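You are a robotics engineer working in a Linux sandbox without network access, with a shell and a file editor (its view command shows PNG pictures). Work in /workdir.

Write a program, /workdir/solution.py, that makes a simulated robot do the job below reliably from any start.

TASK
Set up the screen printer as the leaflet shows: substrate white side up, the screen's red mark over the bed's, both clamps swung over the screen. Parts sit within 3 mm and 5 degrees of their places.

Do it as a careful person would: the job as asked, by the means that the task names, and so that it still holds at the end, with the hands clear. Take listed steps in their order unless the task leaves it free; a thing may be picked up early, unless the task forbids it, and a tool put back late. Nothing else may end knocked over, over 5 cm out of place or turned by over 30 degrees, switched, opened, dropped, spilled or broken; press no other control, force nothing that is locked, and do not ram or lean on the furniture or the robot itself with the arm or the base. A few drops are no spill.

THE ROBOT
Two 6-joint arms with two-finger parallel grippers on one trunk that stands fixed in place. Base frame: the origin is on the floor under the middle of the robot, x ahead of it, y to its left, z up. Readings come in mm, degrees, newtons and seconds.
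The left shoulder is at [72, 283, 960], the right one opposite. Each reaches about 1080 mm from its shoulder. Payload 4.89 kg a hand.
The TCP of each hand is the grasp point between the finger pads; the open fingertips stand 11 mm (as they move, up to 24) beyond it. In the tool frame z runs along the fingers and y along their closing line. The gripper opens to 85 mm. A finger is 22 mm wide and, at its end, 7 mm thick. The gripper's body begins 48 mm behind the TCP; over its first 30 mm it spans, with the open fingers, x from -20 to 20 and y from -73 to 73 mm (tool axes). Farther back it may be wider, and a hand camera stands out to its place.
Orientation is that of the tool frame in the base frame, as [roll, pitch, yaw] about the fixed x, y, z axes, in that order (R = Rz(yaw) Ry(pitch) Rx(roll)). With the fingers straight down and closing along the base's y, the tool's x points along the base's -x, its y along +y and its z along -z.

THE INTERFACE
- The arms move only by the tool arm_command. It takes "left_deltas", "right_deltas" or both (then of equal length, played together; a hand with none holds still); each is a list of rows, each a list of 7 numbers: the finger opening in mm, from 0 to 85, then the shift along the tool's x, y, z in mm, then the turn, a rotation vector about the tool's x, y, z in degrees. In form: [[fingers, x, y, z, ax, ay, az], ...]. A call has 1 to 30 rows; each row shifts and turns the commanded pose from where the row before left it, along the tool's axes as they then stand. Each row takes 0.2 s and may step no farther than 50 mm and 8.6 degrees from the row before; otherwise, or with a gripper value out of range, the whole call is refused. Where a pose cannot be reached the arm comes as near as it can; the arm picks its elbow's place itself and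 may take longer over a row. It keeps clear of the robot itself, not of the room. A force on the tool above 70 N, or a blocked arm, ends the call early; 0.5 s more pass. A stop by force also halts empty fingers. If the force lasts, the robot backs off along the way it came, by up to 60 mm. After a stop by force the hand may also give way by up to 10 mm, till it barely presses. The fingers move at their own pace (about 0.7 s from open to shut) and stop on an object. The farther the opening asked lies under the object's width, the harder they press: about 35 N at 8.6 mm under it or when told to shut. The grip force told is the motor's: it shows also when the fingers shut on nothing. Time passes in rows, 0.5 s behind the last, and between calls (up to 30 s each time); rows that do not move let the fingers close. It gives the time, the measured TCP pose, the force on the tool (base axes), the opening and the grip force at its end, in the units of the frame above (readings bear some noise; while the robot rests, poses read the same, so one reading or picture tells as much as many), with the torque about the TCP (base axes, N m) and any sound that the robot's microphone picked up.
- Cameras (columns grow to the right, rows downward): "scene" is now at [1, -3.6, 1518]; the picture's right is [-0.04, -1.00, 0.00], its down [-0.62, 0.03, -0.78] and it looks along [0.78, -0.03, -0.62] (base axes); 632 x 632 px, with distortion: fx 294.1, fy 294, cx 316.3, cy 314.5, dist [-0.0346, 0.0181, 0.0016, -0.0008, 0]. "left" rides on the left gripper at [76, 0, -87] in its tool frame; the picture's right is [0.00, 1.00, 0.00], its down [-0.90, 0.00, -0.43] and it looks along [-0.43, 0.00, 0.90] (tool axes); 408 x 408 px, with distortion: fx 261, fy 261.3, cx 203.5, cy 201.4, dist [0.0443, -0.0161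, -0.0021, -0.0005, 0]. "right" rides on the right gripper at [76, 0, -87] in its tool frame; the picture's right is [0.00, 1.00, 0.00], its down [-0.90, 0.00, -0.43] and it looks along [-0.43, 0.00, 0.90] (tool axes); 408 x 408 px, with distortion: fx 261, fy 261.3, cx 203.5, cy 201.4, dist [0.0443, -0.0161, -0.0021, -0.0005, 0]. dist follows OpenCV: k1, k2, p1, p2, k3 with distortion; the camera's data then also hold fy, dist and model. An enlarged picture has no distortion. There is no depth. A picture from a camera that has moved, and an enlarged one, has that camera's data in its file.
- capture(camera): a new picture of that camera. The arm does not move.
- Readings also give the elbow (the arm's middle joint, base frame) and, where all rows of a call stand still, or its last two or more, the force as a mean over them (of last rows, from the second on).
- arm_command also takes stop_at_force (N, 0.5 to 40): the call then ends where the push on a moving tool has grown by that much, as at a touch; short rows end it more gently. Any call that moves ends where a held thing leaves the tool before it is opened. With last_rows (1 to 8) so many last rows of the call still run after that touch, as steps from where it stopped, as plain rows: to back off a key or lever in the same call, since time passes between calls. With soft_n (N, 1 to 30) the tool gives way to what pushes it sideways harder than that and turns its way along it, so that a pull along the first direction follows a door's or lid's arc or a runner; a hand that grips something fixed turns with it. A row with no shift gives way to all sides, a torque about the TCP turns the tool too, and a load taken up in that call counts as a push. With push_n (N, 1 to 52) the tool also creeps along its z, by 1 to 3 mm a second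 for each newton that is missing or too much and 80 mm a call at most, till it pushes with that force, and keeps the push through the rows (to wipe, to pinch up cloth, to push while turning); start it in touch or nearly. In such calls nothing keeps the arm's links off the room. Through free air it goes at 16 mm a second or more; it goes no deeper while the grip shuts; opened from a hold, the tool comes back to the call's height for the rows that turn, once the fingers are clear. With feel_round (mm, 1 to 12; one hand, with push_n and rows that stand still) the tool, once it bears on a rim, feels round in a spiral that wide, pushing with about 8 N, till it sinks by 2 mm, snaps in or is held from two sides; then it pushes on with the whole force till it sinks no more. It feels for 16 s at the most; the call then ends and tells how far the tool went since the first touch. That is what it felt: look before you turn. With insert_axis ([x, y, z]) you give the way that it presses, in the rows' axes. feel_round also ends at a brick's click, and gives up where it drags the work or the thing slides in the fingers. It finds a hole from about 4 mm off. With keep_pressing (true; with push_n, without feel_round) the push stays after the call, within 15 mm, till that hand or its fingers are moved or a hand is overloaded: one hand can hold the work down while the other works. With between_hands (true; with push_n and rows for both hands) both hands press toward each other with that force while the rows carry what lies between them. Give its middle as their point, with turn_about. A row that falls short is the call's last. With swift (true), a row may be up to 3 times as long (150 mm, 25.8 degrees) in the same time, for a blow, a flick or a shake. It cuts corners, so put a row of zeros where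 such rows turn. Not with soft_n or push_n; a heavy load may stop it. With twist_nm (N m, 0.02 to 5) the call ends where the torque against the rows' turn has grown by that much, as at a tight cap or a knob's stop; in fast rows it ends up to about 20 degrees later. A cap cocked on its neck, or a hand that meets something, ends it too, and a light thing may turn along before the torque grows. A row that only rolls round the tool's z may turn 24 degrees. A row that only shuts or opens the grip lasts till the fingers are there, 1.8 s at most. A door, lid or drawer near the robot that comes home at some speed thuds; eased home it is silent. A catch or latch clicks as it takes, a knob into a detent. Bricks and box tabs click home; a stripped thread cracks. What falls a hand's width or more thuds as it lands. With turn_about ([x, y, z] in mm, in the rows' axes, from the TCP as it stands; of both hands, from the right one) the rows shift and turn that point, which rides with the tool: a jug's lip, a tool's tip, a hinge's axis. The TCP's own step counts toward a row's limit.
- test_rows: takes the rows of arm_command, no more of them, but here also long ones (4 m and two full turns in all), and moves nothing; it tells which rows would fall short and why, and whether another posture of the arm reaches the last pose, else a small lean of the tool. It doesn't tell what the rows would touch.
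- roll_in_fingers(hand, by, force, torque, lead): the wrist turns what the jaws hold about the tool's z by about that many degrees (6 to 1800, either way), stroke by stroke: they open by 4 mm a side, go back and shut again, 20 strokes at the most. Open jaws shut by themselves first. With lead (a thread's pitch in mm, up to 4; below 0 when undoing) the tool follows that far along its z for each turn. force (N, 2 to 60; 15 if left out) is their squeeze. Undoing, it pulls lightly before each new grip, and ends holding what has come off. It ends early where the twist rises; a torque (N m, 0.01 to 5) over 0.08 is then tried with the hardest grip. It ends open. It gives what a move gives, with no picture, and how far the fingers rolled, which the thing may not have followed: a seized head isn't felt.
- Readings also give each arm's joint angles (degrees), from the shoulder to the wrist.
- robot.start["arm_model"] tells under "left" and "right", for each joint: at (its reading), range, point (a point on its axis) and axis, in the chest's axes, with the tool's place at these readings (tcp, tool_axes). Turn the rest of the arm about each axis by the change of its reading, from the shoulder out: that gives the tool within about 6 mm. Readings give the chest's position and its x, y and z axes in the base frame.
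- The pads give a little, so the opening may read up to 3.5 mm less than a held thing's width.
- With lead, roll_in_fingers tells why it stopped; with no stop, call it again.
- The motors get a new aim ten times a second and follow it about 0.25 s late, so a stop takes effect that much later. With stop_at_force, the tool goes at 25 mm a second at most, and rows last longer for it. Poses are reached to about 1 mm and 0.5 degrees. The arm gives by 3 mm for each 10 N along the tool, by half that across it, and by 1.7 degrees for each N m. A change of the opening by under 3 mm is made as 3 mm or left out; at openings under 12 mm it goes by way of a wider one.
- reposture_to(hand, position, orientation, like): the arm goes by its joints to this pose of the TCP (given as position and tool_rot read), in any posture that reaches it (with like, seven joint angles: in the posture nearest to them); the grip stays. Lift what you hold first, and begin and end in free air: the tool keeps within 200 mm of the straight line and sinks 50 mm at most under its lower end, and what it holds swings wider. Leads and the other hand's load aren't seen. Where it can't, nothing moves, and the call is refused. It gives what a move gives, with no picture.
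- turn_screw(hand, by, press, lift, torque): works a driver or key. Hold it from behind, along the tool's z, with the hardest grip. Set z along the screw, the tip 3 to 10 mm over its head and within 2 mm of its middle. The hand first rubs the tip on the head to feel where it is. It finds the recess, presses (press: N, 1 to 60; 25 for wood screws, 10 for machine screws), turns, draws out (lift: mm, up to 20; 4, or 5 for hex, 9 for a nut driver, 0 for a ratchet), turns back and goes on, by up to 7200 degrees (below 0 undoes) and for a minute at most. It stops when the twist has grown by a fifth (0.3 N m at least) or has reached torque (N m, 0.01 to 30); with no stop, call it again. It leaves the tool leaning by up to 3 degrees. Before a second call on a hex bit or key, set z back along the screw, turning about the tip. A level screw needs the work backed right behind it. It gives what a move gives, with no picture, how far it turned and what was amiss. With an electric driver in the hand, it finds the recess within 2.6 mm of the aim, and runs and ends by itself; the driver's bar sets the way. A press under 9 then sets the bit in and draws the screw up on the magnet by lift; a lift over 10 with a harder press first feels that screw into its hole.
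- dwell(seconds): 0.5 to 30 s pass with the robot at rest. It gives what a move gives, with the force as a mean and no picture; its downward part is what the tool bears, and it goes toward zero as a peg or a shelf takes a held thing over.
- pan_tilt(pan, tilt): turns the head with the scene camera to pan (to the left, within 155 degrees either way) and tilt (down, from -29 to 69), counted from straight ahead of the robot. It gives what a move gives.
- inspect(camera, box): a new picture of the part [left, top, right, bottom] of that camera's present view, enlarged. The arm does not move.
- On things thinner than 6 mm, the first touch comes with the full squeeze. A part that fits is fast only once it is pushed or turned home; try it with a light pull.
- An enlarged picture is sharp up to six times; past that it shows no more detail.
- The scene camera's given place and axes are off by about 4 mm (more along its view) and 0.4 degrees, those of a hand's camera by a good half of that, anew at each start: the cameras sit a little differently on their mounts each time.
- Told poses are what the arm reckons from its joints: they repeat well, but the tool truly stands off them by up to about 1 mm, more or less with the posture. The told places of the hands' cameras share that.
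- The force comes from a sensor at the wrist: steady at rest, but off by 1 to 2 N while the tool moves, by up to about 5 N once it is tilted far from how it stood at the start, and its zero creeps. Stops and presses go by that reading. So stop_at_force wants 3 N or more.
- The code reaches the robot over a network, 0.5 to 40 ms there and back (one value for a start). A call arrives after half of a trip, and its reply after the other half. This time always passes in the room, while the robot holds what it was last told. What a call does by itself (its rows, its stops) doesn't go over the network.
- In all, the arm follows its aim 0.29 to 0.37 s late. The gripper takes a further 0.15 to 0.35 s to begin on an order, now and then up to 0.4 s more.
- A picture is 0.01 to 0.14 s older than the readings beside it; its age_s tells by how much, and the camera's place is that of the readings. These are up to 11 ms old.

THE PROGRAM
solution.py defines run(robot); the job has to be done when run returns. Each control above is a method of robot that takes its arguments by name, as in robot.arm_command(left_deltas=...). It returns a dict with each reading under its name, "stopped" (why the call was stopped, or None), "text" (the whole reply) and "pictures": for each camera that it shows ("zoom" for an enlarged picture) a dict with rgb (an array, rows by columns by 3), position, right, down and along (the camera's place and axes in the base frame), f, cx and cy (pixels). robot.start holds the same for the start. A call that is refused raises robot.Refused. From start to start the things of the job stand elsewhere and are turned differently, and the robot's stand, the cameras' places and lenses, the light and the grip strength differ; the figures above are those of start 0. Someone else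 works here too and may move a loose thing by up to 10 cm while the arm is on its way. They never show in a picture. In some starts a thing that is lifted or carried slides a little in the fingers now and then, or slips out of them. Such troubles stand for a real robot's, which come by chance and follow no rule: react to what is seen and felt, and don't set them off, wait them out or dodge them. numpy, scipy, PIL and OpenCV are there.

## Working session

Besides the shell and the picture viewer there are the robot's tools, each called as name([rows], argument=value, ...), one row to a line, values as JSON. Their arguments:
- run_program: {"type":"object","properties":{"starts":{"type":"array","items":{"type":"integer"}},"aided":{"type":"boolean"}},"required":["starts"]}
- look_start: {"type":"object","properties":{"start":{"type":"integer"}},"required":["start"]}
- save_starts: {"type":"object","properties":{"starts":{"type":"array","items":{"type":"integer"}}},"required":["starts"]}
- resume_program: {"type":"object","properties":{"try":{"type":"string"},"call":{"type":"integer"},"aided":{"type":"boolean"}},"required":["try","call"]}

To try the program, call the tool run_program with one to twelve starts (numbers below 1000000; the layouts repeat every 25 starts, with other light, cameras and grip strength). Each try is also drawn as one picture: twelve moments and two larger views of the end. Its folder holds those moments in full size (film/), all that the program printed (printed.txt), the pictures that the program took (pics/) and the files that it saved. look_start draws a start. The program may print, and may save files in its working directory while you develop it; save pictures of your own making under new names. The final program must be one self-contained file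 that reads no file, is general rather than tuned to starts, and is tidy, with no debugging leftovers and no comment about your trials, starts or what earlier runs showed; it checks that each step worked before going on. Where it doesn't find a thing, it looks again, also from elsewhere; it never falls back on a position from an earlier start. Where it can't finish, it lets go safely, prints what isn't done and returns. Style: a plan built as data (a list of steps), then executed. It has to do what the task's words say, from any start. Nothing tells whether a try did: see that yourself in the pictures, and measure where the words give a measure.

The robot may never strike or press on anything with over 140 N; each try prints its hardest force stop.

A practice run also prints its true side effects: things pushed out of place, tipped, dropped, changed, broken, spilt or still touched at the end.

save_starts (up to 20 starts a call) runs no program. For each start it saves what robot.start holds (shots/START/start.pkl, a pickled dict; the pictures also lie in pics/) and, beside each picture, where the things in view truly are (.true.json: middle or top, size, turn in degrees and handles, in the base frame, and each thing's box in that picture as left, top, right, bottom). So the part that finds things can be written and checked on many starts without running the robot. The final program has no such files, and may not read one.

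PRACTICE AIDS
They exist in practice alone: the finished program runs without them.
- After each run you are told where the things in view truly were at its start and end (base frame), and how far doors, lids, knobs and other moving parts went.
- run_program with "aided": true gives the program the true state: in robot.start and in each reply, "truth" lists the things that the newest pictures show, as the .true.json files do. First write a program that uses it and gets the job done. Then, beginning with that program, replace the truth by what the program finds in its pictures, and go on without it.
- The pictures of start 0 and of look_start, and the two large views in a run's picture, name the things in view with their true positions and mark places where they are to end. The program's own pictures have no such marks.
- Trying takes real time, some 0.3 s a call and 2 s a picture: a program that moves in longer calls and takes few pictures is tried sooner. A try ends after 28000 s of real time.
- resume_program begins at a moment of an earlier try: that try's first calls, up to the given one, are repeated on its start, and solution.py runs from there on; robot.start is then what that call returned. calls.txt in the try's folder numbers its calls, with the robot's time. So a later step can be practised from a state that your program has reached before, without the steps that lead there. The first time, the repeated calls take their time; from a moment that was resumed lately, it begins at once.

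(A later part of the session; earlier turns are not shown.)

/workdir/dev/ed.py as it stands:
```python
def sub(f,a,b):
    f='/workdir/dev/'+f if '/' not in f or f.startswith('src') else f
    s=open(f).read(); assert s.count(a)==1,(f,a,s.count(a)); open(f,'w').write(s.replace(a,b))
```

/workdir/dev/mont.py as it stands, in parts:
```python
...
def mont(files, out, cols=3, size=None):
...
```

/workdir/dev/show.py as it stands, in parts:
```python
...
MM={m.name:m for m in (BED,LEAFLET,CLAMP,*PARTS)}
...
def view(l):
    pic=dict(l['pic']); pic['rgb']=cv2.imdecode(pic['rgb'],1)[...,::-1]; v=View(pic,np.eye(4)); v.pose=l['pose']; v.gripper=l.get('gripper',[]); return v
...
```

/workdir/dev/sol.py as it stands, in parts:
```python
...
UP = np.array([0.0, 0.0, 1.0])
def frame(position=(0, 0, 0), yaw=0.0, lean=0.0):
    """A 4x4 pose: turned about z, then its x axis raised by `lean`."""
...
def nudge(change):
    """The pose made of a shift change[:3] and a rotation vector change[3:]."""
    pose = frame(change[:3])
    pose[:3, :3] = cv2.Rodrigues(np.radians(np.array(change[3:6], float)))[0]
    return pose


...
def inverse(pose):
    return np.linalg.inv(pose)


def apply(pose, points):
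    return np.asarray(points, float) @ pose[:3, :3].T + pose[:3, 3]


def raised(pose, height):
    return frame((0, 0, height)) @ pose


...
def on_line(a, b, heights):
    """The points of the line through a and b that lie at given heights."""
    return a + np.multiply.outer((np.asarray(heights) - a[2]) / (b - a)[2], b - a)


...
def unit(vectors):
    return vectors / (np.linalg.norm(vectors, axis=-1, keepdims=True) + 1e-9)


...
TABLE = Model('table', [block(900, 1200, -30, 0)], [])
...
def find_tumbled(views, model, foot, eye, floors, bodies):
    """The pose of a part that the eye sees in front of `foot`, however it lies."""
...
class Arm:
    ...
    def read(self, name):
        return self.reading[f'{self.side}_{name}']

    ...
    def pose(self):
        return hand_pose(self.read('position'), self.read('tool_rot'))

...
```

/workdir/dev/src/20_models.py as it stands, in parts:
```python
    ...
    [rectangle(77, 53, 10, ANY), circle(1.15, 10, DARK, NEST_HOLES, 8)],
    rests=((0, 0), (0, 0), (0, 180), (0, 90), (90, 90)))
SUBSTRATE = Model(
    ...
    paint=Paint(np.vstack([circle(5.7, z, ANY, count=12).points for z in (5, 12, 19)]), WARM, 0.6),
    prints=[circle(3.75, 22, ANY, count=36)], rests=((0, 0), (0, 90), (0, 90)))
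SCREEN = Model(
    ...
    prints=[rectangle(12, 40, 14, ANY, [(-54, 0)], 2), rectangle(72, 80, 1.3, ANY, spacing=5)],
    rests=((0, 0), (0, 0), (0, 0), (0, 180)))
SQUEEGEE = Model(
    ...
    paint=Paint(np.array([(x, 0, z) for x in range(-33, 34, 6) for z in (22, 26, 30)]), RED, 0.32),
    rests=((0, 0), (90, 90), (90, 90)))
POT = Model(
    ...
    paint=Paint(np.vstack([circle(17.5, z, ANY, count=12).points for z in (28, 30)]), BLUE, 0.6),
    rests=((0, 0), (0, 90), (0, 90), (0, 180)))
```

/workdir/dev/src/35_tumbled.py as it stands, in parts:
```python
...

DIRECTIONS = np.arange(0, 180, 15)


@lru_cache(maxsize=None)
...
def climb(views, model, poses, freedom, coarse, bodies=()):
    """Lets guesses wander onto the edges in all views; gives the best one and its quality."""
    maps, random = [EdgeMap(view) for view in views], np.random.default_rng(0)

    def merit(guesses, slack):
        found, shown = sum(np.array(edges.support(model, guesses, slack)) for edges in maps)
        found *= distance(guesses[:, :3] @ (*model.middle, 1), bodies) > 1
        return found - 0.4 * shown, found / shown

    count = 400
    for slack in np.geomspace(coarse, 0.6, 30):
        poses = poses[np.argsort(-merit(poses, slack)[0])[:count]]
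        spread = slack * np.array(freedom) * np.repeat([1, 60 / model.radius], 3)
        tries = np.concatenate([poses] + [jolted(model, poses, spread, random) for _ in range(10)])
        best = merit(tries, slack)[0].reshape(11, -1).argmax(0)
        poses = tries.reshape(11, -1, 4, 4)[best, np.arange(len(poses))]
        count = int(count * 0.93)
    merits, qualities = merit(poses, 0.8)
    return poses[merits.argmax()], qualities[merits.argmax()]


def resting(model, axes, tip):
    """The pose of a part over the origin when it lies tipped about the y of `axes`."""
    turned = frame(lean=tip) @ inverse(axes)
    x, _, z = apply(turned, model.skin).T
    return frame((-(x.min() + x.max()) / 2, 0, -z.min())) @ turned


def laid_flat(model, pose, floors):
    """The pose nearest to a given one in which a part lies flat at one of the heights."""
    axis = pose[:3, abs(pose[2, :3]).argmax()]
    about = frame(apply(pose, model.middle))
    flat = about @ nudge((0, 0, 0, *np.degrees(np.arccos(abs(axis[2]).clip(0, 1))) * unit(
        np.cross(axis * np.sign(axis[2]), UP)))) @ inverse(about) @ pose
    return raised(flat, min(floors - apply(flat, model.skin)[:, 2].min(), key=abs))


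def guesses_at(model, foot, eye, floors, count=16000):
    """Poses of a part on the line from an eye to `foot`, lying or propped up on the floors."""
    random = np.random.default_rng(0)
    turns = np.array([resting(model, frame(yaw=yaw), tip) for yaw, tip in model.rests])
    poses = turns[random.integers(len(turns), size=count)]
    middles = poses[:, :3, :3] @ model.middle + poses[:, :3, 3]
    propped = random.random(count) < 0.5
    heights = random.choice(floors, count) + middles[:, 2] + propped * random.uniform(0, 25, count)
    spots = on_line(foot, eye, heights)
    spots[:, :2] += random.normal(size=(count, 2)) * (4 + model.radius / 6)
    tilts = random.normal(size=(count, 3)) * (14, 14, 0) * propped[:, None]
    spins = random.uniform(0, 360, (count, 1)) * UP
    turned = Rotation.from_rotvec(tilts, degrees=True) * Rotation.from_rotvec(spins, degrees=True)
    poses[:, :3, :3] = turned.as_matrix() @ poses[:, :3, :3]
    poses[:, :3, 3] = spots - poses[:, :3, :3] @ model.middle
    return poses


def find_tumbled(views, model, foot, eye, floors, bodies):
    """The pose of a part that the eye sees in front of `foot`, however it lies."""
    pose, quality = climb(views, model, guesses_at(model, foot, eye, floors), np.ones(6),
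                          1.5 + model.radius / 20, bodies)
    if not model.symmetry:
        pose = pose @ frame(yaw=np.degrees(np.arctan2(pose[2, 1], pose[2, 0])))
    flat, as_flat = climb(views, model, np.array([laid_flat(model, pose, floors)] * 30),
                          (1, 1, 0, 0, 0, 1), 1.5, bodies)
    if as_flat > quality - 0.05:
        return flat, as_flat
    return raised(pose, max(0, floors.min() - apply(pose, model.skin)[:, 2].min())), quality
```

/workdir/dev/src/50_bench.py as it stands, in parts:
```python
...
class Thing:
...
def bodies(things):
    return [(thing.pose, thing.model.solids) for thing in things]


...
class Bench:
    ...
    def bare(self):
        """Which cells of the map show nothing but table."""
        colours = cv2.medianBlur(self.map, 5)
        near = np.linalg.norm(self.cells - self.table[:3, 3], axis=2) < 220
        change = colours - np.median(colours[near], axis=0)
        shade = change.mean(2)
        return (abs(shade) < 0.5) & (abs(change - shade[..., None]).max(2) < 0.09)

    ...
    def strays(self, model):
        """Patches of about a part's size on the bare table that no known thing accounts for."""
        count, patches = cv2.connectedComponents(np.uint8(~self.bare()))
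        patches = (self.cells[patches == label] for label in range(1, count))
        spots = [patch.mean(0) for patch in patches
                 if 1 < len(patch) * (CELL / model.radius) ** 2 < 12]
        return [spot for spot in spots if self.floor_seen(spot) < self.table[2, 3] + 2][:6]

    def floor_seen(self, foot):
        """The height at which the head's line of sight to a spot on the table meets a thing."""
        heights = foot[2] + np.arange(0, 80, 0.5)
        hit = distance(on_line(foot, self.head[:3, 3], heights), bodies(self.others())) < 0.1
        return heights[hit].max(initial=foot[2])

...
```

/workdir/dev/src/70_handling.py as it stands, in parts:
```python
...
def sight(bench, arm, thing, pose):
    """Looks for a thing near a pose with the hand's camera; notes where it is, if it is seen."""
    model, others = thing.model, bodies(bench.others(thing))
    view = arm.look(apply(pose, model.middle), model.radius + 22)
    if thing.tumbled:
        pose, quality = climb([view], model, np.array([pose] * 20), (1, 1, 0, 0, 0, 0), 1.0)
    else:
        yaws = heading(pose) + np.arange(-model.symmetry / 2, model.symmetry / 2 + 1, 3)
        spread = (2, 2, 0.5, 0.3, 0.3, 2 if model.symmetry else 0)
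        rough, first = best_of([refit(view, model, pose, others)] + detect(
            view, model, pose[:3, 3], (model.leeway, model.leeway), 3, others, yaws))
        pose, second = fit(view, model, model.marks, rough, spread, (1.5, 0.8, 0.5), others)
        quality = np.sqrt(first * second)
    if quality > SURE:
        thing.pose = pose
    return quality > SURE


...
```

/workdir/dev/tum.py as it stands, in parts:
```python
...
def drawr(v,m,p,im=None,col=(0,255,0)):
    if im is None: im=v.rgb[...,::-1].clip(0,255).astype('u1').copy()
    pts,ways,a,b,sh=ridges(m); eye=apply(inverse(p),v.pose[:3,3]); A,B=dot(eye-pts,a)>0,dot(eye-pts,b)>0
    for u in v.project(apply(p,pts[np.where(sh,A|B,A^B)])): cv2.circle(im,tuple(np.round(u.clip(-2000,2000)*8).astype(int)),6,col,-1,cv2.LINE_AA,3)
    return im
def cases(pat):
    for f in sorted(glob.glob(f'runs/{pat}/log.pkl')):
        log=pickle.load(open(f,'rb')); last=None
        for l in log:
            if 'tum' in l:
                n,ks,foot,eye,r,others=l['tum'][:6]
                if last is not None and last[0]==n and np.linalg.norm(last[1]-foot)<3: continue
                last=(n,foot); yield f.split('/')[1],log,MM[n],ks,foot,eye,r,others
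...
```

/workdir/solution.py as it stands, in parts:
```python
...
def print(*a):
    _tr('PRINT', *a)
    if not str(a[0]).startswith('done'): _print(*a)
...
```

View /workdir/dev/m.png

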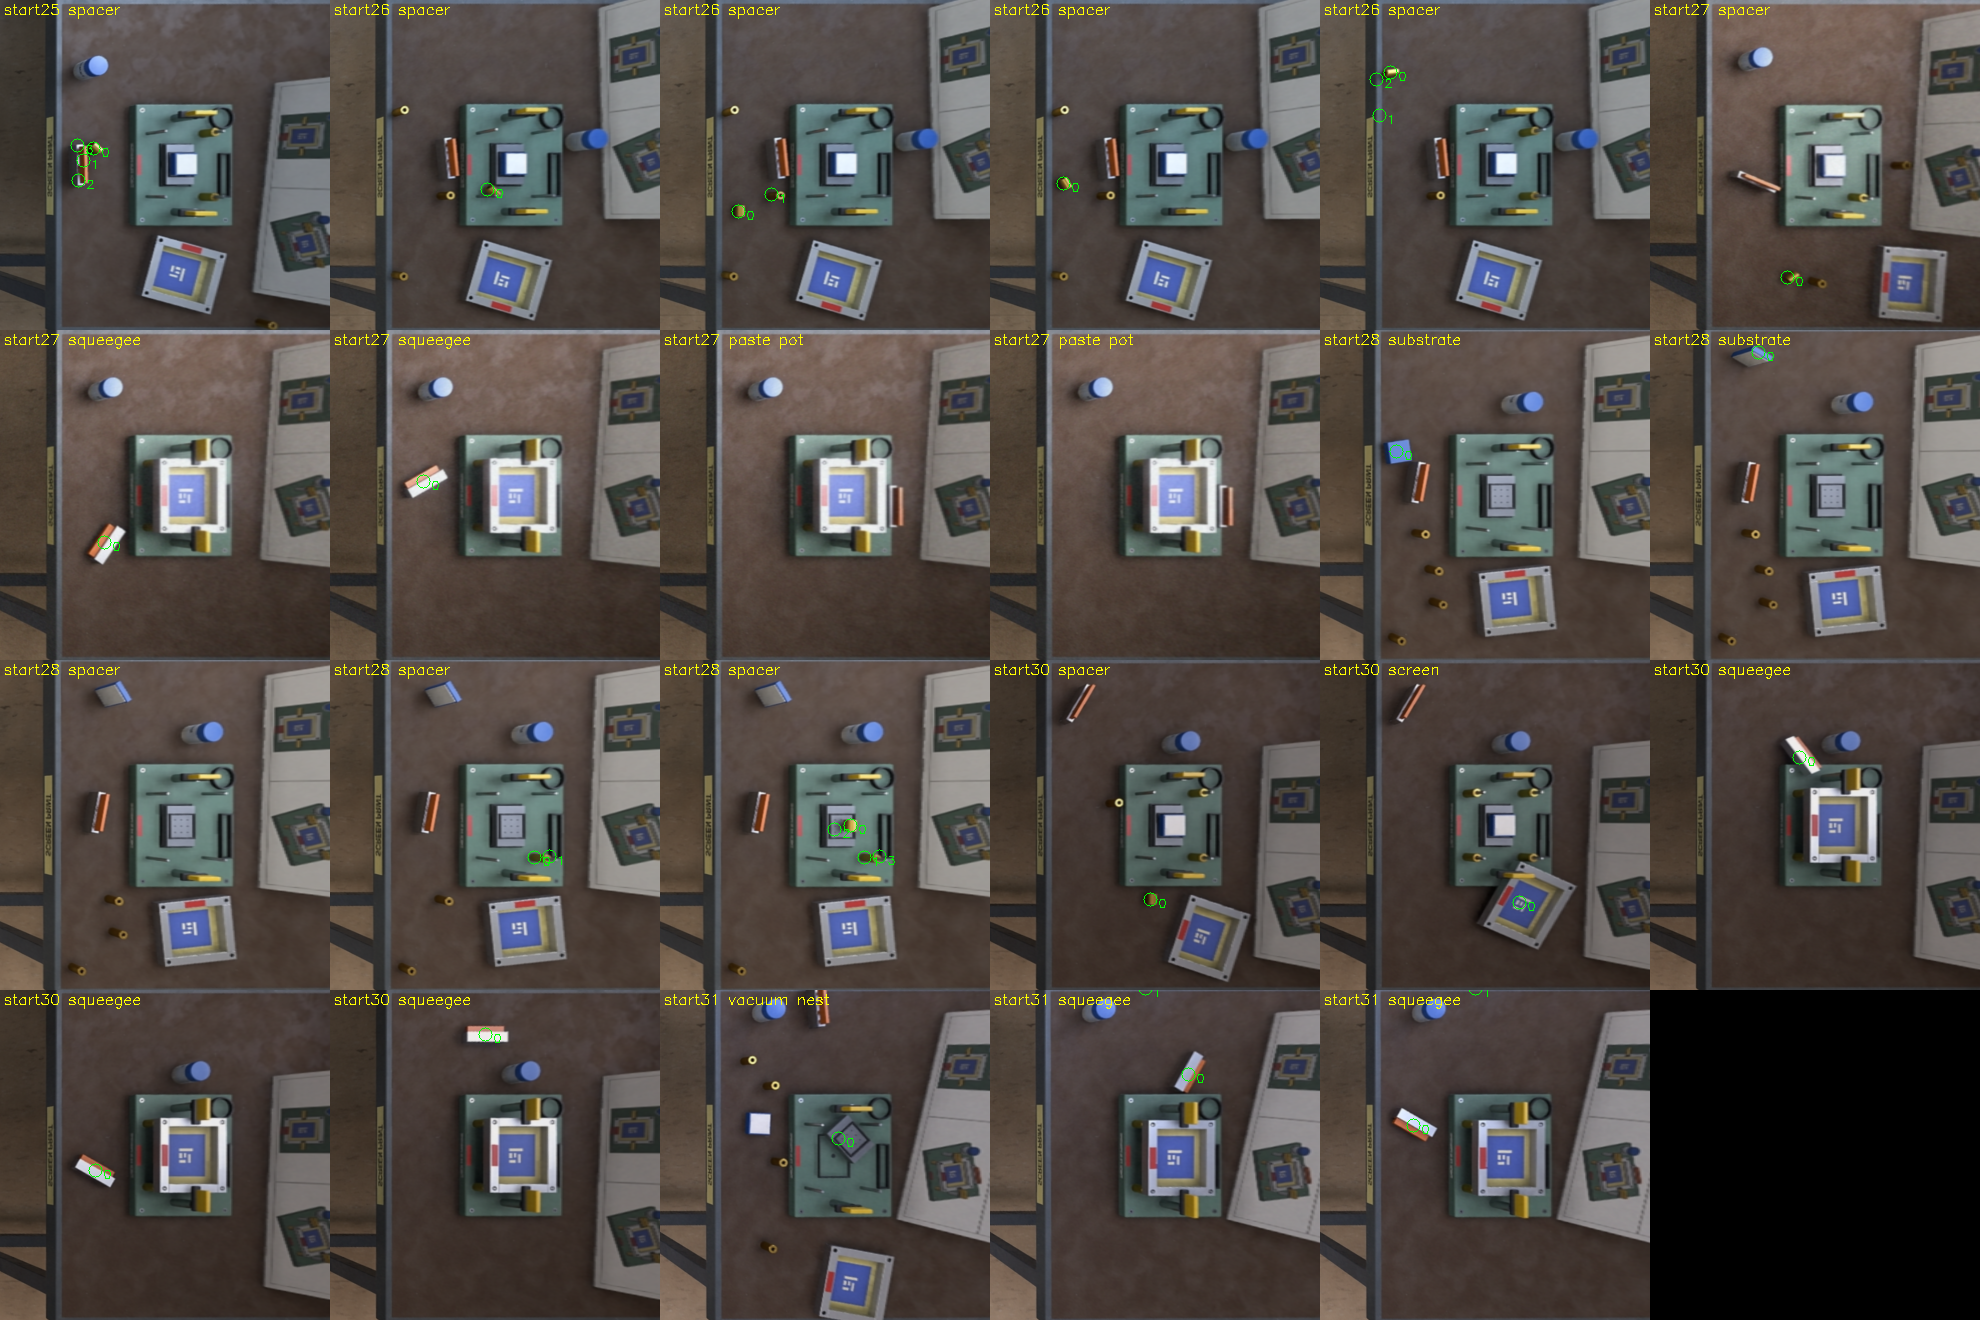

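```bash
cd /workdir/dev && cat > e5.py <<'E'
from ed import sub
sub('src/50_bench.py','''        count, patches = cv2.connectedComponents(np.uint8(~self.bare()))
        patches = (self.cells[patches == label] for label in range(1, count))''','''        count, labels = cv2.connectedComponents(np.uint8(~self.bare()))
        patches = (self.cells[labels == label] for label in range(1, count))''')
E
python3 e5.py && rm e5.py && ./build.sh dev/h.py dev/drop.py && cd .. && python3 dev/t12.py '016*' && cp dev/m.png dev/m2.png && cat > dev/t13.py <<'E'
from tum import *
MM['table']=TABLE
class B(Bench):
    def __init__(s): pass
ims=[]
for run,log,m,ks,foot,eye,r,others in cases(sys.argv[1]):
    b=B(); th=[Thing(MM[n],p) for n,p in others]; b.others=lambda t=None: th; b.head=frame(eye)
    floors=np.array([th[1].pose[2,3],th[0].pose[2,3],b.floor_seen(foot)]); t0=time.time()
    vs=[view(log[k]) for k in ks]; p,q=find_tumbled(vs,m,foot,eye,floors,bodies(th))
    print(run,ks,m.name,'old %.2f new %.2f'%(r[1],q),'floors',floors-floors[0],'mid',apply(p,m.middle),'d',apply(p,m.middle)-apply(r[0],m.middle),'up',np.round(p[2,:3]*100),'low %.1f'%(apply(p,m.skin)[:,2].min()-floors[0]),'t%.0f'%(time.time()-t0),flush=True)
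    im=drawr(vs[0],m,p); cv2.putText(im,f'{run[-7:]} {ks[0]} {m.name[-6:]} {q:.2f}',(3,16),0,.55,(0,255,255),1); ims.append(im)
mont(ims[:35],'dev/m.png',7,270)
E
python3 dev/t13.py '016*'
```

```text
23
016_start25 [55, 56] spacer old 0.51 new 0.57 floors [ 0. 16. 32.] mid [649.6 -78.5 775.8] d [  4.7 -21.5  -9.3] up [ 98.   0. -20.] low 26.7 t5
016_start26 [41, 42] spacer old 0.87 new 0.86 floors [ 0. 16. 16.] mid [802.2 -48.4 763.4] d [-0.1 -0.2  0.7] up [100.  -0.  -0.] low 16.0 t4
016_start26 [50, 51] spacer old 0.87 new 0.86 floors [ 0. 16. -0.] mid [656.2  -9.5 747.4] d [-0.  -0.1  0.1] up [100.  -0.  -0.] low -0.0 t4
016_start26 [59, 60] spacer old 0.87 new 0.87 floors [ 0. 16. -0.] mid [645.8 -65.1 747.4] d [-0.2  0.2  0.6] up [100.   0.   0.] low -0.0 t4
016_start26 [87, 88] spacer old 0.87 new 0.86 floors [ 0. 16. -0.] mid [ 637.  -283.7  747.4] d [ 0.1 -0.  -0.6] up [100.   0.   0.] low 0.0 t4
016_start27 [67, 68] spacer old 0.90 new 0.88 floors [ 0. 16. -0.] mid [729.6 223.  747.4] d [-0.1  0.1  0.5] up [100.   0.   0.] low -0.0 t4
016_start27 [117, 118] squeegee old 0.83 new 0.77 floors [ 0. 16. -0.] mid [656.7  94.7 746.8] d [-0.2 -0.8  1.3] up [  0. 100.  -0.] low -0.0 t3
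016_start27 [126, 127] squeegee old 0.85 new 0.82 floors [ 0. 16.  0.] mid [635.  -29.  746.8] d [-0.9 -1.4  2.8] up [ -0. 100.  -0.] low 0.0 t2
016_start28 [24, 25] substrate old 0.89 new 0.64 floors [ 0. 16.  0.] mid [704.5 -37.  747.7] d [-0.1 -0.8  1.7] up [-13.  -3.  99.] low 0.0 t3
016_start28 [33, 34] substrate old 0.85 new 0.85 floors [ 0. 16.  0.] mid [ 736.1 -218.5  760.3] d [-0.2  1.1 -1.3] up [100.  -0.  -0.] low 0.0 t3
016_start28 [69, 70] spacer old 0.87 new 0.56 floors [ 0. 16. 30.] mid [949.  109.6 767.5] d [ 8.9 -2.7  1.7] up [75.  0. 67.] low 15.2 t5
016_start28 [86, 87] spacer old 0.92 new 0.73 floors [ 0.  16.  35.5] mid [892.1  48.8 776.1] d [-1.3 -0.3  3.5] up [100.   0.   0.] low 29.1 t5
016_start28 [88, 89] spacer old 0.87 new 0.55 floors [ 0. 16. 30.] mid [949.1 110.5 767.5] d [ 9.1 -1.4  2. ] up [75. -0. 66.] low 15.1 t5
016_start28 [107, 108] spacer old 0.90 new 0.74 floors [ 0.  16.  35.5] mid [891.3  48.1 777.7] d [-2.  -1.3  5.4] up [100.  -0.  -6.] low 30.1 t5
016_start28 [109, 110] spacer old 0.85 new 0.58 floors [ 0. 16. 31.] mid [884.7  -1.9 807.5] d [-54.8  10.6  40.4] up [ 94.   0. -35.] low 57.2 t5
016_start28 [111, 112] spacer old 0.86 new 0.55 floors [ 0.  16.  29.5] mid [949.7 110.6 766.5] d [ 9.8 -1.7  0.7] up [75.  0. 66.] low 14.3 t5
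016_start28 [126, 127] spacer old 0.90 new 0.73 floors [ 0.  16.  35.5] mid [891.1  47.8 778. ] d [-2.5 -1.5  6.2] up [100.  -0.  -5.] low 30.5 t4
016_start28 [128, 129] spacer old 0.84 new 0.46 floors [ 0. 16. 31.] mid [938.2 -19.  781.3] d [-1.1 -6.4 14. ] up [  0.   0. 100.] low 31.0 t5
016_start28 [130, 131] spacer old 0.86 new 0.55 floors [ 0. 16. 30.] mid [949.1 108.9 767.6] d [ 9.3 -3.4  1.7] up [76. -0. 65.] low 15.3 t5
016_start28 [145, 146] spacer old 0.91 new 0.73 floors [ 0.  16.  35.5] mid [891.2  47.7 777.8] d [-2.4 -1.6  6.3] up [100.  -0.  -6.] low 30.3 t5
016_start28 [147, 148] spacer old 0.83 new 0.65 floors [ 0. 16. 31.] mid [882.8  -2.3 808.6] d [-56.5  10.1  41.3] up [ 93.   0. -37.] low 58.1 t4
016_start28 [149, 150] spacer old 0.87 new 0.55 floors [ 0. 16. 30.] mid [950.4 110.2 768. ] d [10.6 -1.8  2.4] up [84. -0. 54.] low 16.4 t5
016_start28 [164, 165] spacer old 0.91 new 0.73 floors [ 0.  16.  35.5] mid [892.4  49.1 775.9] d [-1.1 -0.2  3.4] up [100.  -0.  -1.] low 28.8 t4
016_start28 [166, 167] spacer old 0.85 new 0.57 floors [ 0. 16. 31.] mid [883.4  -0.4 807.2] d [-56.2  11.8  40.7] up [ 95.   0. -33.] low 57.1 t4
016_start28 [168, 169] spacer old 0.86 new 0.55 floors [ 0. 16. 30.] mid [949.2 110.8 766.6] d [ 9.4 -1.3  1.1] up [73.  0. 68.] low 14.2 t4
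016_start28 [183, 184] spacer old 0.90 new 0.72 floors [ 0.  16.  35.5] mid [890.6  47.7 779.2] d [-2.6 -1.5  6.4] up [100.  -0.   0.] low 32.2 t4
016_start28 [185, 186] spacer old 0.85 new 0.51 floors [ 0. 16. 31.] mid [938.  -18.6 781.3] d [-1.  -5.8 13.3] up [  0.  -0. 100.] low 31.0 t6
016_start28 [187, 188] spacer old 0.87 new 0.54 floors [ 0. 16. 30.] mid [948.2 107.8 768.4] d [ 8.5 -4.4  2.7] up [76. -0. 65.] low 16.2 t6
016_start28 [202, 203] spacer old 0.89 new 0.75 floors [ 0.  16.  35.5] mid [892.2  48.6 775.8] d [-1.  -0.5  3. ] up [100.   0.  -2.] low 28.7 t4
016_start28 [204, 205] spacer old 0.84 new 0.54 floors [ 0. 16. 31.] mid [887.6  -0.3 803.2] d [-51.7  12.2  35.4] up [ 92.   0. -38.] low 52.6 t4
016_start28 [206, 207] spacer old 0.86 new 0.55 floors [ 0. 16. 30.] mid [949.1 108.9 767.1] d [ 9.5 -3.   0.9] up [76.  0. 65.] low 14.8 t4
016_start28 [221, 222] spacer old 0.90 new 0.73 floors [ 0.  16.  35.5] mid [891.2  47.6 778.2] d [-2.  -1.5  5.9] up [100.   0.  -7.] low 30.5 t4
016_start28 [223, 224] spacer old 0.82 new 0.55 floors [ 0. 16. 31.] mid [883.5  -3.4 809.5] d [-55.5   9.3  41.9] up [ 93.  -0. -38.] low 59.0 t5
016_start28 [225, 226] spacer old 0.87 new 0.55 floors [ 0.  16.  29.5] mid [949.6 110.  767.2] d [ 9.7 -2.1  1.3] up [75.  0. 66.] low 14.9 t4
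016_start28 [240, 241] spacer old 0.92 new 0.65 floors [ 0.  16.  35.5] mid [889.8  47.3 782.4] d [-3.7 -1.9 10.9] up [100.   0.   0.] low 35.5 t4
016_start28 [242, 243] spacer old 0.82 new 0.54 floors [ 0. 16. 31.] mid [884.6  -0.8 802.8] d [-54.5  12.   34.7] up [ 93.  -0. -37.] low 52.3 t4
016_start28 [244, 245] spacer old 0.88 new 0.55 floors [ 0.  16.  29.5] mid [948.9 110.1 768. ] d [ 9.3 -1.9  1.9] up [73.  0. 68.] low 15.6 t5
016_start30 [55, 56] spacer old 0.86 new 0.85 floors [ 0. 16. -0.] mid [769.  145.6 747. ] d [-0.   0.  -0.1] up [100.   0.  -0.] low -0.0 t4
016_start30 [90, 91] screen old 0.90 new 0.89 floors [ 0. 16. -0.] mid [844.8 155.9 758.4] d [-0.  -0.2  1.2] up [ -6. -12.  99.] low -0.0 t3
016_start30 [117, 118] squeegee old 0.89 new 0.89 floors [ 0. 16.  0.] mid [ 739.7 -138.5  757.9] d [-0. -0.  0.] up [ 29.  95. -10.] low 0.0 t2
016_start30 [126, 127] squeegee old 0.87 new 0.85 floors [ 0. 16. -0.] mid [635.5  29.3 746.4] d [ 0.3  0.1 -0.6] up [ -0. 100.  -0.] low 0.0 t2
016_start30 [135, 136] squeegee old 0.83 new 0.81 floors [ 0. 16.  0.] mid [ 755.5 -240.4  746.4] d [-0.2 -0.2  0.5] up [  0. 100.  -0.] low 0.0 t2
016_start31 [17, 18] vacuum nest old 0.79 new 0.76 floors [ 0. 16. 16.] mid [756.9  66.4 761.9] d [ 0.5  0.3 -0.9] up [ -0.   0. 100.] low 16.0 t2
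016_start31 [96, 97] squeegee old 0.87 new 0.85 floors [ 0. 16. -0.] mid [793.  -61.6 746.4] d [ 0.2  0.2 -0.7] up [  0. 100.  -0.] low 0.0 t2
016_start31 [105, 106] squeegee old 0.86 new 0.86 floors [ 0. 16. -0.] mid [584.4  39.3 746.4] d [-0.  -0.1  0.1] up [  0. 100.   0.] low 0.0 t2
```

View /workdir/dev/m.png

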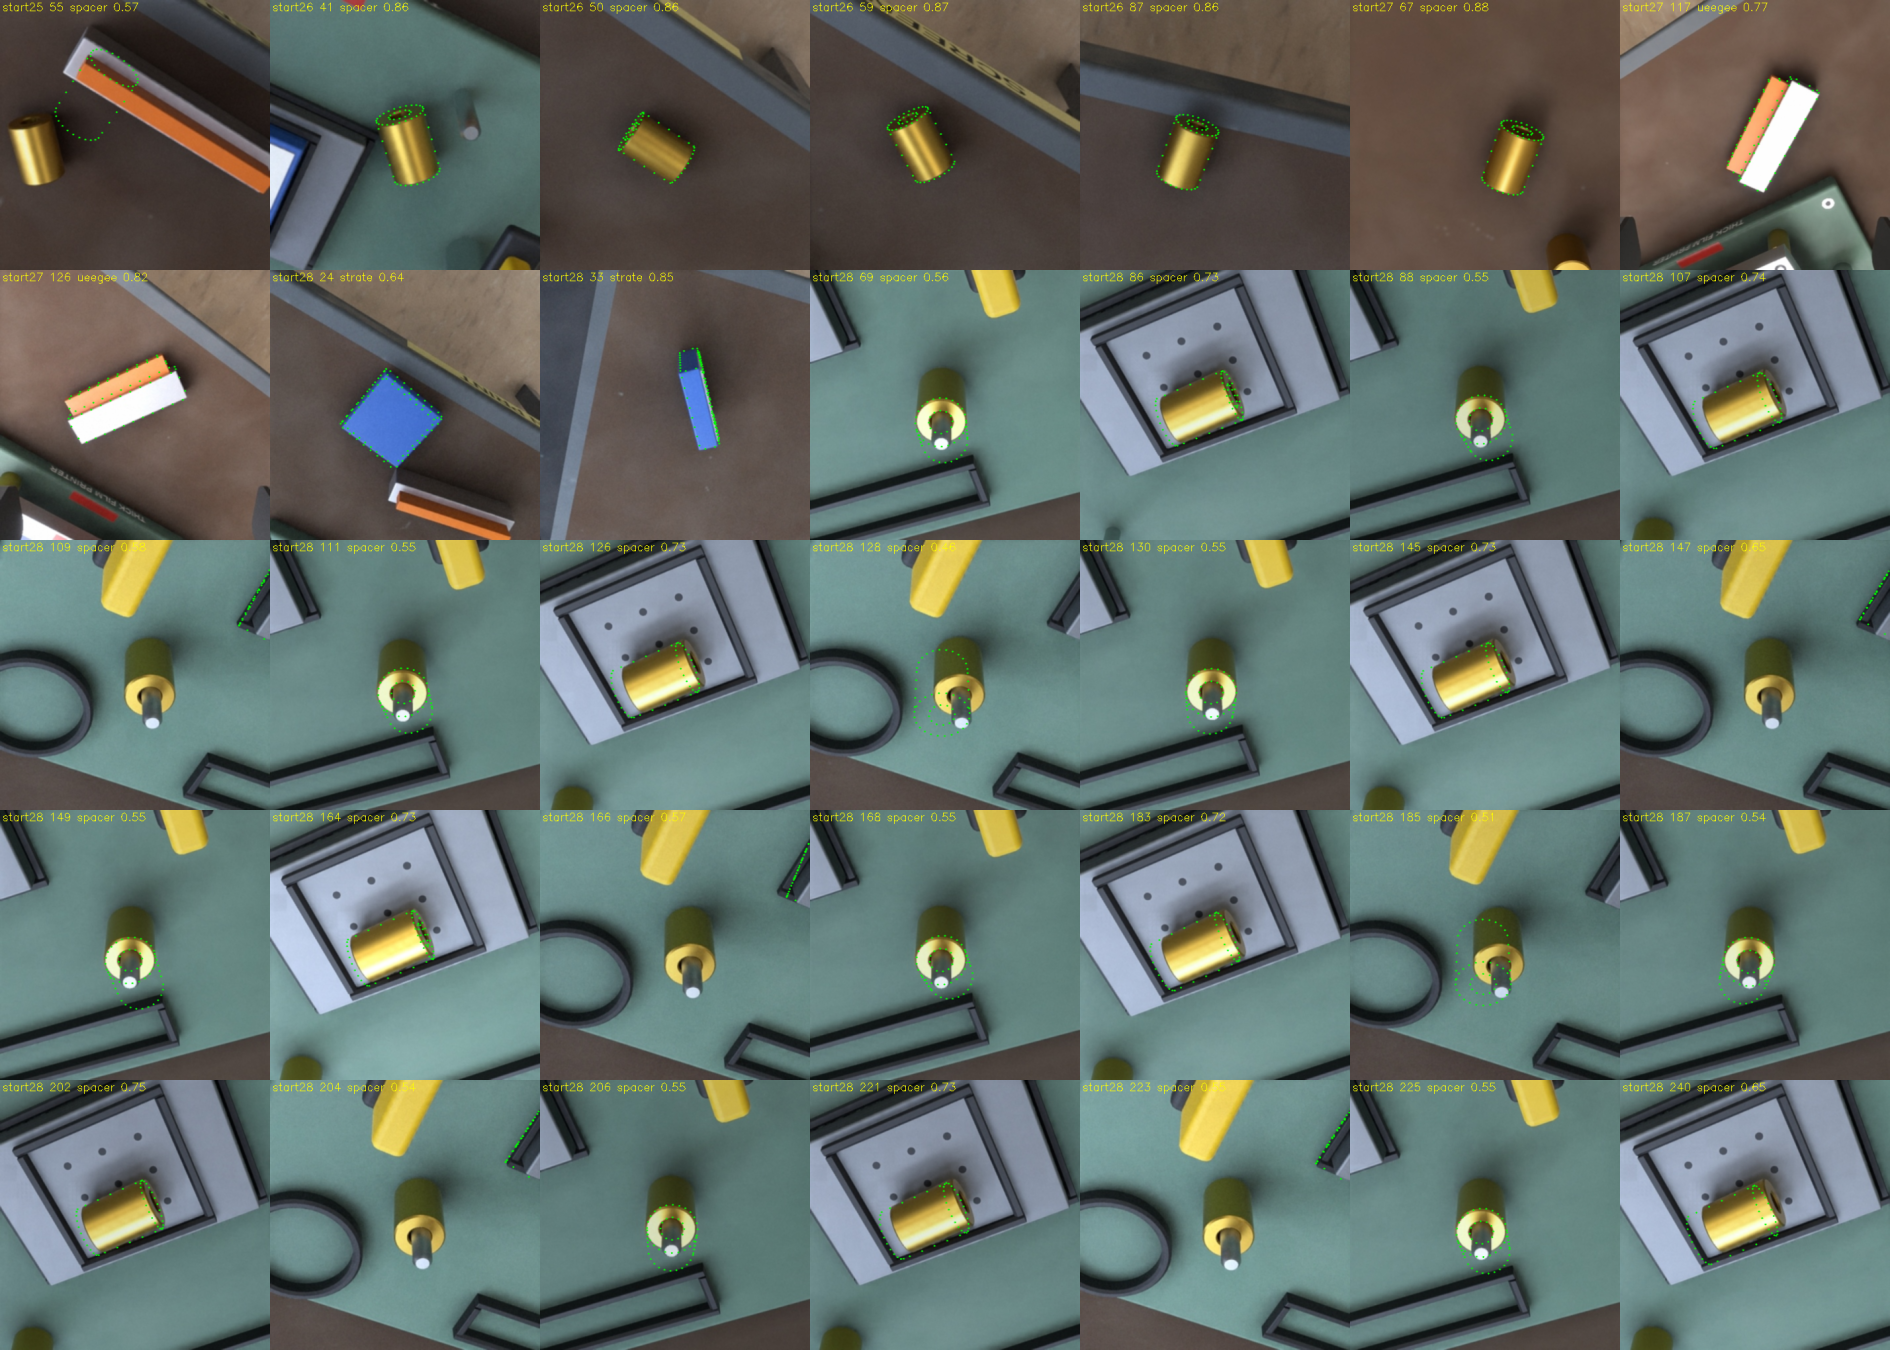

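```bash
cd /workdir/dev && cat > e5.py <<'E'
from ed import sub
s=open('src/35_tumbled.py').read()
a=s.index('def laid_flat')
s=s[:a]+'''def laid_flat(model, pose, floors):
    """The pose nearest to a given one in which a part lies flat at one of the heights."""
    axis = pose[:3, abs(pose[2, :3]).argmax()]
    turn = np.degrees(np.arccos(min(abs(axis[2]), 1))) * unit(np.cross(axis * axis[2], UP))
    about = frame(apply(pose, model.middle))
    flat = about @ nudge((0, 0, 0, *turn)) @ inverse(about) @ pose
    return raised(flat, min(floors - apply(flat, model.skin)[:, 2].min(), key=abs))


def guesses_at(model, lying, foot, eye, floors, count=10000):
    """Poses of a part on the line from an eye to `foot`, lying or propped up on the floors."""
    random = np.random.default_rng(0)
    propped = random.random(count) < 0.5
    heights = random.choice(floors, count) + propped * random.uniform(0, 25, count)
    spots = on_line(foot, eye, heights + apply(lying, model.middle)[2])
    spots[:, :2] += random.normal(size=(count, 2)) * (4 + model.radius / 6)
    tilts = random.normal(size=(count, 3)) * (14, 14, 0) * propped[:, None]
    spins = random.uniform(0, 360, (count, 1)) * UP
    turned = Rotation.from_rotvec(tilts, degrees=True) * Rotation.from_rotvec(spins, degrees=True)
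    poses = np.tile(frame(), (count, 1, 1))
    poses[:, :3, :3] = turned.as_matrix() @ lying[:3, :3]
    poses[:, :3, 3] = spots - poses[:, :3, :3] @ model.middle
    return poses


def find_tumbled(views, model, foot, eye, floors, bodies):
    """The pose of a part that the eye sees in front of `foot`, however it lies; and its quality."""
    rivals = []
    for yaw, tip in model.rests:
        guesses = guesses_at(model, resting(model, frame(yaw=yaw), tip), foot, eye, floors)
        rivals.append(climb(views, model, guesses, FREE, 1.5 + model.radius / 20, bodies)[0])
    pose, quality = climb(views, model, rivals * 10, FREE, 0.8, bodies)
    if not model.symmetry:
        pose = pose @ frame(yaw=np.degrees(np.arctan2(pose[2, 1], pose[2, 0])))
    flat, as_flat = climb(views, model, [laid_flat(model, pose, floors)] * 30, LEVEL, 1.5, bodies)
    if as_flat > quality - 0.05:
        return flat, as_flat
    return raised(pose, max(0, floors.min() - apply(pose, model.skin)[:, 2].min())), quality
'''
s=s.replace('''DIRECTIONS = np.arange(0, 180, 15)
''','''DIRECTIONS = np.arange(0, 180, 15)
FREE, LEVEL = (1, 1, 1, 1, 1, 1), (1, 1, 0, 0, 0, 1)    # how a guess may shift and turn
''').replace('''    count = 400
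    for slack''','''    poses, count = np.array(poses), 400
    for slack''')
open('src/35_tumbled.py','w').write(s)
sub('src/70_handling.py','climb([view], model, np.array([pose] * 20), (1, 1, 0, 0, 0, 0), 1.0)','climb([view], model, [pose] * 20, LEVEL, 1.0)')
sub('src/20_models.py','rests=((0, 0), (0, 0), (0, 180), (0, 90), (90, 90))','rests=((0, 0), (0, 180), (0, 90), (90, 90))')
sub('src/20_models.py','rests=((0, 0), (0, 90), (0, 90)))','rests=((0, 0), (0, 90)))')
sub('src/20_models.py','rests=((0, 0), (0, 0), (0, 0), (0, 180))','rests=((0, 0), (0, 180))')
sub('src/20_models.py','rests=((0, 0), (90, 90), (90, 90))','rests=((0, 0), (90, 90))')
sub('src/20_models.py','rests=((0, 0), (0, 90), (0, 90), (0, 180))','rests=((0, 0), (0, 90), (0, 180))')
sub('t13.py',"th=[Thing(MM[n],p) for n,p in others]","th=[Thing(MM[n],p) for n,p in others if not (run=='016_start28' and n=='substrate')]")
sub('t13.py',"    b=B();","    if run=='016_start28' and ks[0]>90 or not isinstance(others,list): continue\n    b=B();")
E
python3 e5.py && rm e5.py && ./build.sh dev/h.py dev/drop.py && cd .. && python3 dev/t13.py '01[456]*' | cut -c1-170
```

```text
014_start10 [83, 84] squeegee old 0.81 new 0.75 floors [ 0. 16.  0.] mid [ 679.8 -257.   746.4] d [ 0.1  0.8 -1.7] up [  0. 100.  -0.] low 0.0 t4
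014_start11 [93, 94] squeegee old 0.91 new 0.91 floors [ 0. 16.  0.] mid [ 686.1 -225.2  746.2] d [ 0.   0.1 -0.5] up [  0. 100.   0.] low 0.0 t4
014_start11 [102, 103] squeegee old 0.87 new 0.92 floors [ 0. 16.  0.] mid [ 805.  -259.7  746.2] d [-0.  -0.4  0.6] up [  0. 100.   0.] low 0.0 t4
014_start11 [118, 119] squeegee old 0.79 new 0.78 floors [ 0. 16.  0.] mid [674.8  31.6 746.2] d [ 0.  -0.2 -0.4] up [ -0. 100.   0.] low 0.0 t4
014_start7 [83, 84] squeegee old 0.79 new 0.79 floors [ 0. 16. -0.] mid [639.6  77.8 746.6] d [ 0.2  0.1 -0.7] up [  0. 100.  -0.] low 0.0 t4
014_start7 [99, 100] squeegee old 0.88 new 0.87 floors [ 0. 16.  0.] mid [ 772.9 -240.5  746.6] d [-0.2 -0.1  0.3] up [ -0. 100.  -0.] low 0.0 t4
014_start7 [108, 109] squeegee old 0.85 new 0.84 floors [ 0. 16. -0.] mid [ 660.5 -226.4  746.6] d [-0.  -0.3  0.8] up [ -0. 100.  -0.] low -0.0 t4
014_start7 [124, 125] squeegee old 0.79 new 0.75 floors [ 0. 16.  0.] mid [621.7  51.4 746.6] d [ 0.1 -0.4 -0.5] up [  0. 100.  -0.] low 0.0 t4
016_start25 [55, 56] spacer old 0.51 new 0.53 floors [ 0. 16. 32.] mid [636.9 -65.4 765.5] d [ -8.1  -8.4 -19.6] up [94. -0. 35.] low 15.0 t8
016_start26 [41, 42] spacer old 0.87 new 0.86 floors [ 0. 16. 16.] mid [802.1 -48.5 763.4] d [-0.2 -0.2  0.7] up [100.   0.  -0.] low 16.0 t7
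016_start26 [50, 51] spacer old 0.87 new 0.86 floors [ 0. 16. -0.] mid [656.2  -9.5 747.4] d [ 0.  -0.1  0.1] up [100.   0.  -0.] low -0.0 t7
016_start26 [59, 60] spacer old 0.87 new 0.87 floors [ 0. 16. -0.] mid [646.  -65.1 747.4] d [-0.1  0.2  0.6] up [100.  -0.  -0.] low -0.0 t6
016_start26 [87, 88] spacer old 0.87 new 0.86 floors [ 0. 16. -0.] mid [ 637.  -283.6  747.4] d [ 0.2  0.  -0.6] up [100.   0.   0.] low 0.0 t7
016_start27 [67, 68] spacer old 0.90 new 0.88 floors [ 0. 16. -0.] mid [729.5 222.9 747.4] d [-0.2 -0.   0.5] up [100.  -0.  -0.] low -0.0 t9
016_start27 [117, 118] squeegee old 0.83 new 0.83 floors [ 0. 16. -0.] mid [657.5  95.1 748.7] d [ 0.5 -0.4  3.1] up [ 4. 99. -9.] low -0.0 t4
016_start27 [126, 127] squeegee old 0.85 new 0.82 floors [ 0. 16.  0.] mid [635.  -28.9 746.8] d [-0.8 -1.4  2.8] up [ -0. 100.  -0.] low 0.0 t4
016_start28 [24, 25] substrate old 0.89 new 0.90 floors [ 0. 16.  0.] mid [704.6 -36.2 746.2] d [ 0.1 -0.   0.3] up [   5.   -4. -100.] low 0.1 t6
016_start28 [33, 34] substrate old 0.85 new 0.85 floors [ 0. 16.  0.] mid [ 736.1 -218.5  760.3] d [-0.3  1.1 -1.3] up [100.  -0.  -0.] low 0.0 t7
016_start28 [69, 70] spacer old 0.87 new 0.56 floors [ 0. 16. 30.] mid [949.2 110.  767.3] d [ 9.2 -2.3  1.5] up [75. -0. 66.] low 15.0 t8
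016_start28 [86, 87] spacer old 0.92 new 0.90 floors [ 0. 16. 26.] mid [893.2  49.  772.9] d [-0.2 -0.   0.4] up [100.   0.  -0.] low 26.0 t8
016_start28 [88, 89] spacer old 0.87 new 0.56 floors [ 0. 16. 30.] mid [949.4 109.9 766.8] d [ 9.3 -2.   1.3] up [75. -0. 66.] low 14.5 t7
016_start30 [55, 56] spacer old 0.86 new 0.86 floors [ 0. 16. -0.] mid [768.8 145.5 747. ] d [-0.2 -0.1 -0.1] up [100.   0.   0.] low 0.0 t7
016_start30 [90, 91] screen old 0.90 new 0.90 floors [ 0. 16. -0.] mid [844.9 155.8 757.6] d [ 0.1 -0.3  0.5] up [ -5. -12.  99.] low -0.0 t5
016_start30 [117, 118] squeegee old 0.89 new 0.89 floors [ 0. 16.  0.] mid [ 739.7 -138.7  757.8] d [-0.1 -0.2 -0. ] up [ 26.  96. -11.] low 0.8 t4
016_start30 [126, 127] squeegee old 0.87 new 0.85 floors [ 0. 16. -0.] mid [635.7  29.2 746.4] d [ 0.5  0.1 -0.6] up [ -0. 100.  -0.] low 0.0 t4
016_start30 [135, 136] squeegee old 0.83 new 0.81 floors [ 0. 16.  0.] mid [ 755.4 -240.5  746.4] d [-0.2 -0.2  0.5] up [  0. 100.   0.] low 0.0 t4
016_start31 [17, 18] vacuum nest old 0.79 new 0.81 floors [ 0. 16. 16.] mid [756.4  66.1 763.3] d [-0.1 -0.1  0.6] up [  0.   3. 100.] low 16.4 t9
016_start31 [96, 97] squeegee old 0.87 new 0.85 floors [ 0. 16. -0.] mid [792.9 -61.6 746.4] d [ 0.1  0.2 -0.7] up [ -0. 100.  -0.] low 0.0 t4
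016_start31 [105, 106] squeegee old 0.86 new 0.85 floors [ 0. 16. -0.] mid [584.5  39.4 746.4] d [ 0.  -0.1  0.1] up [  0. 100.   0.] low 0.0 t5
```

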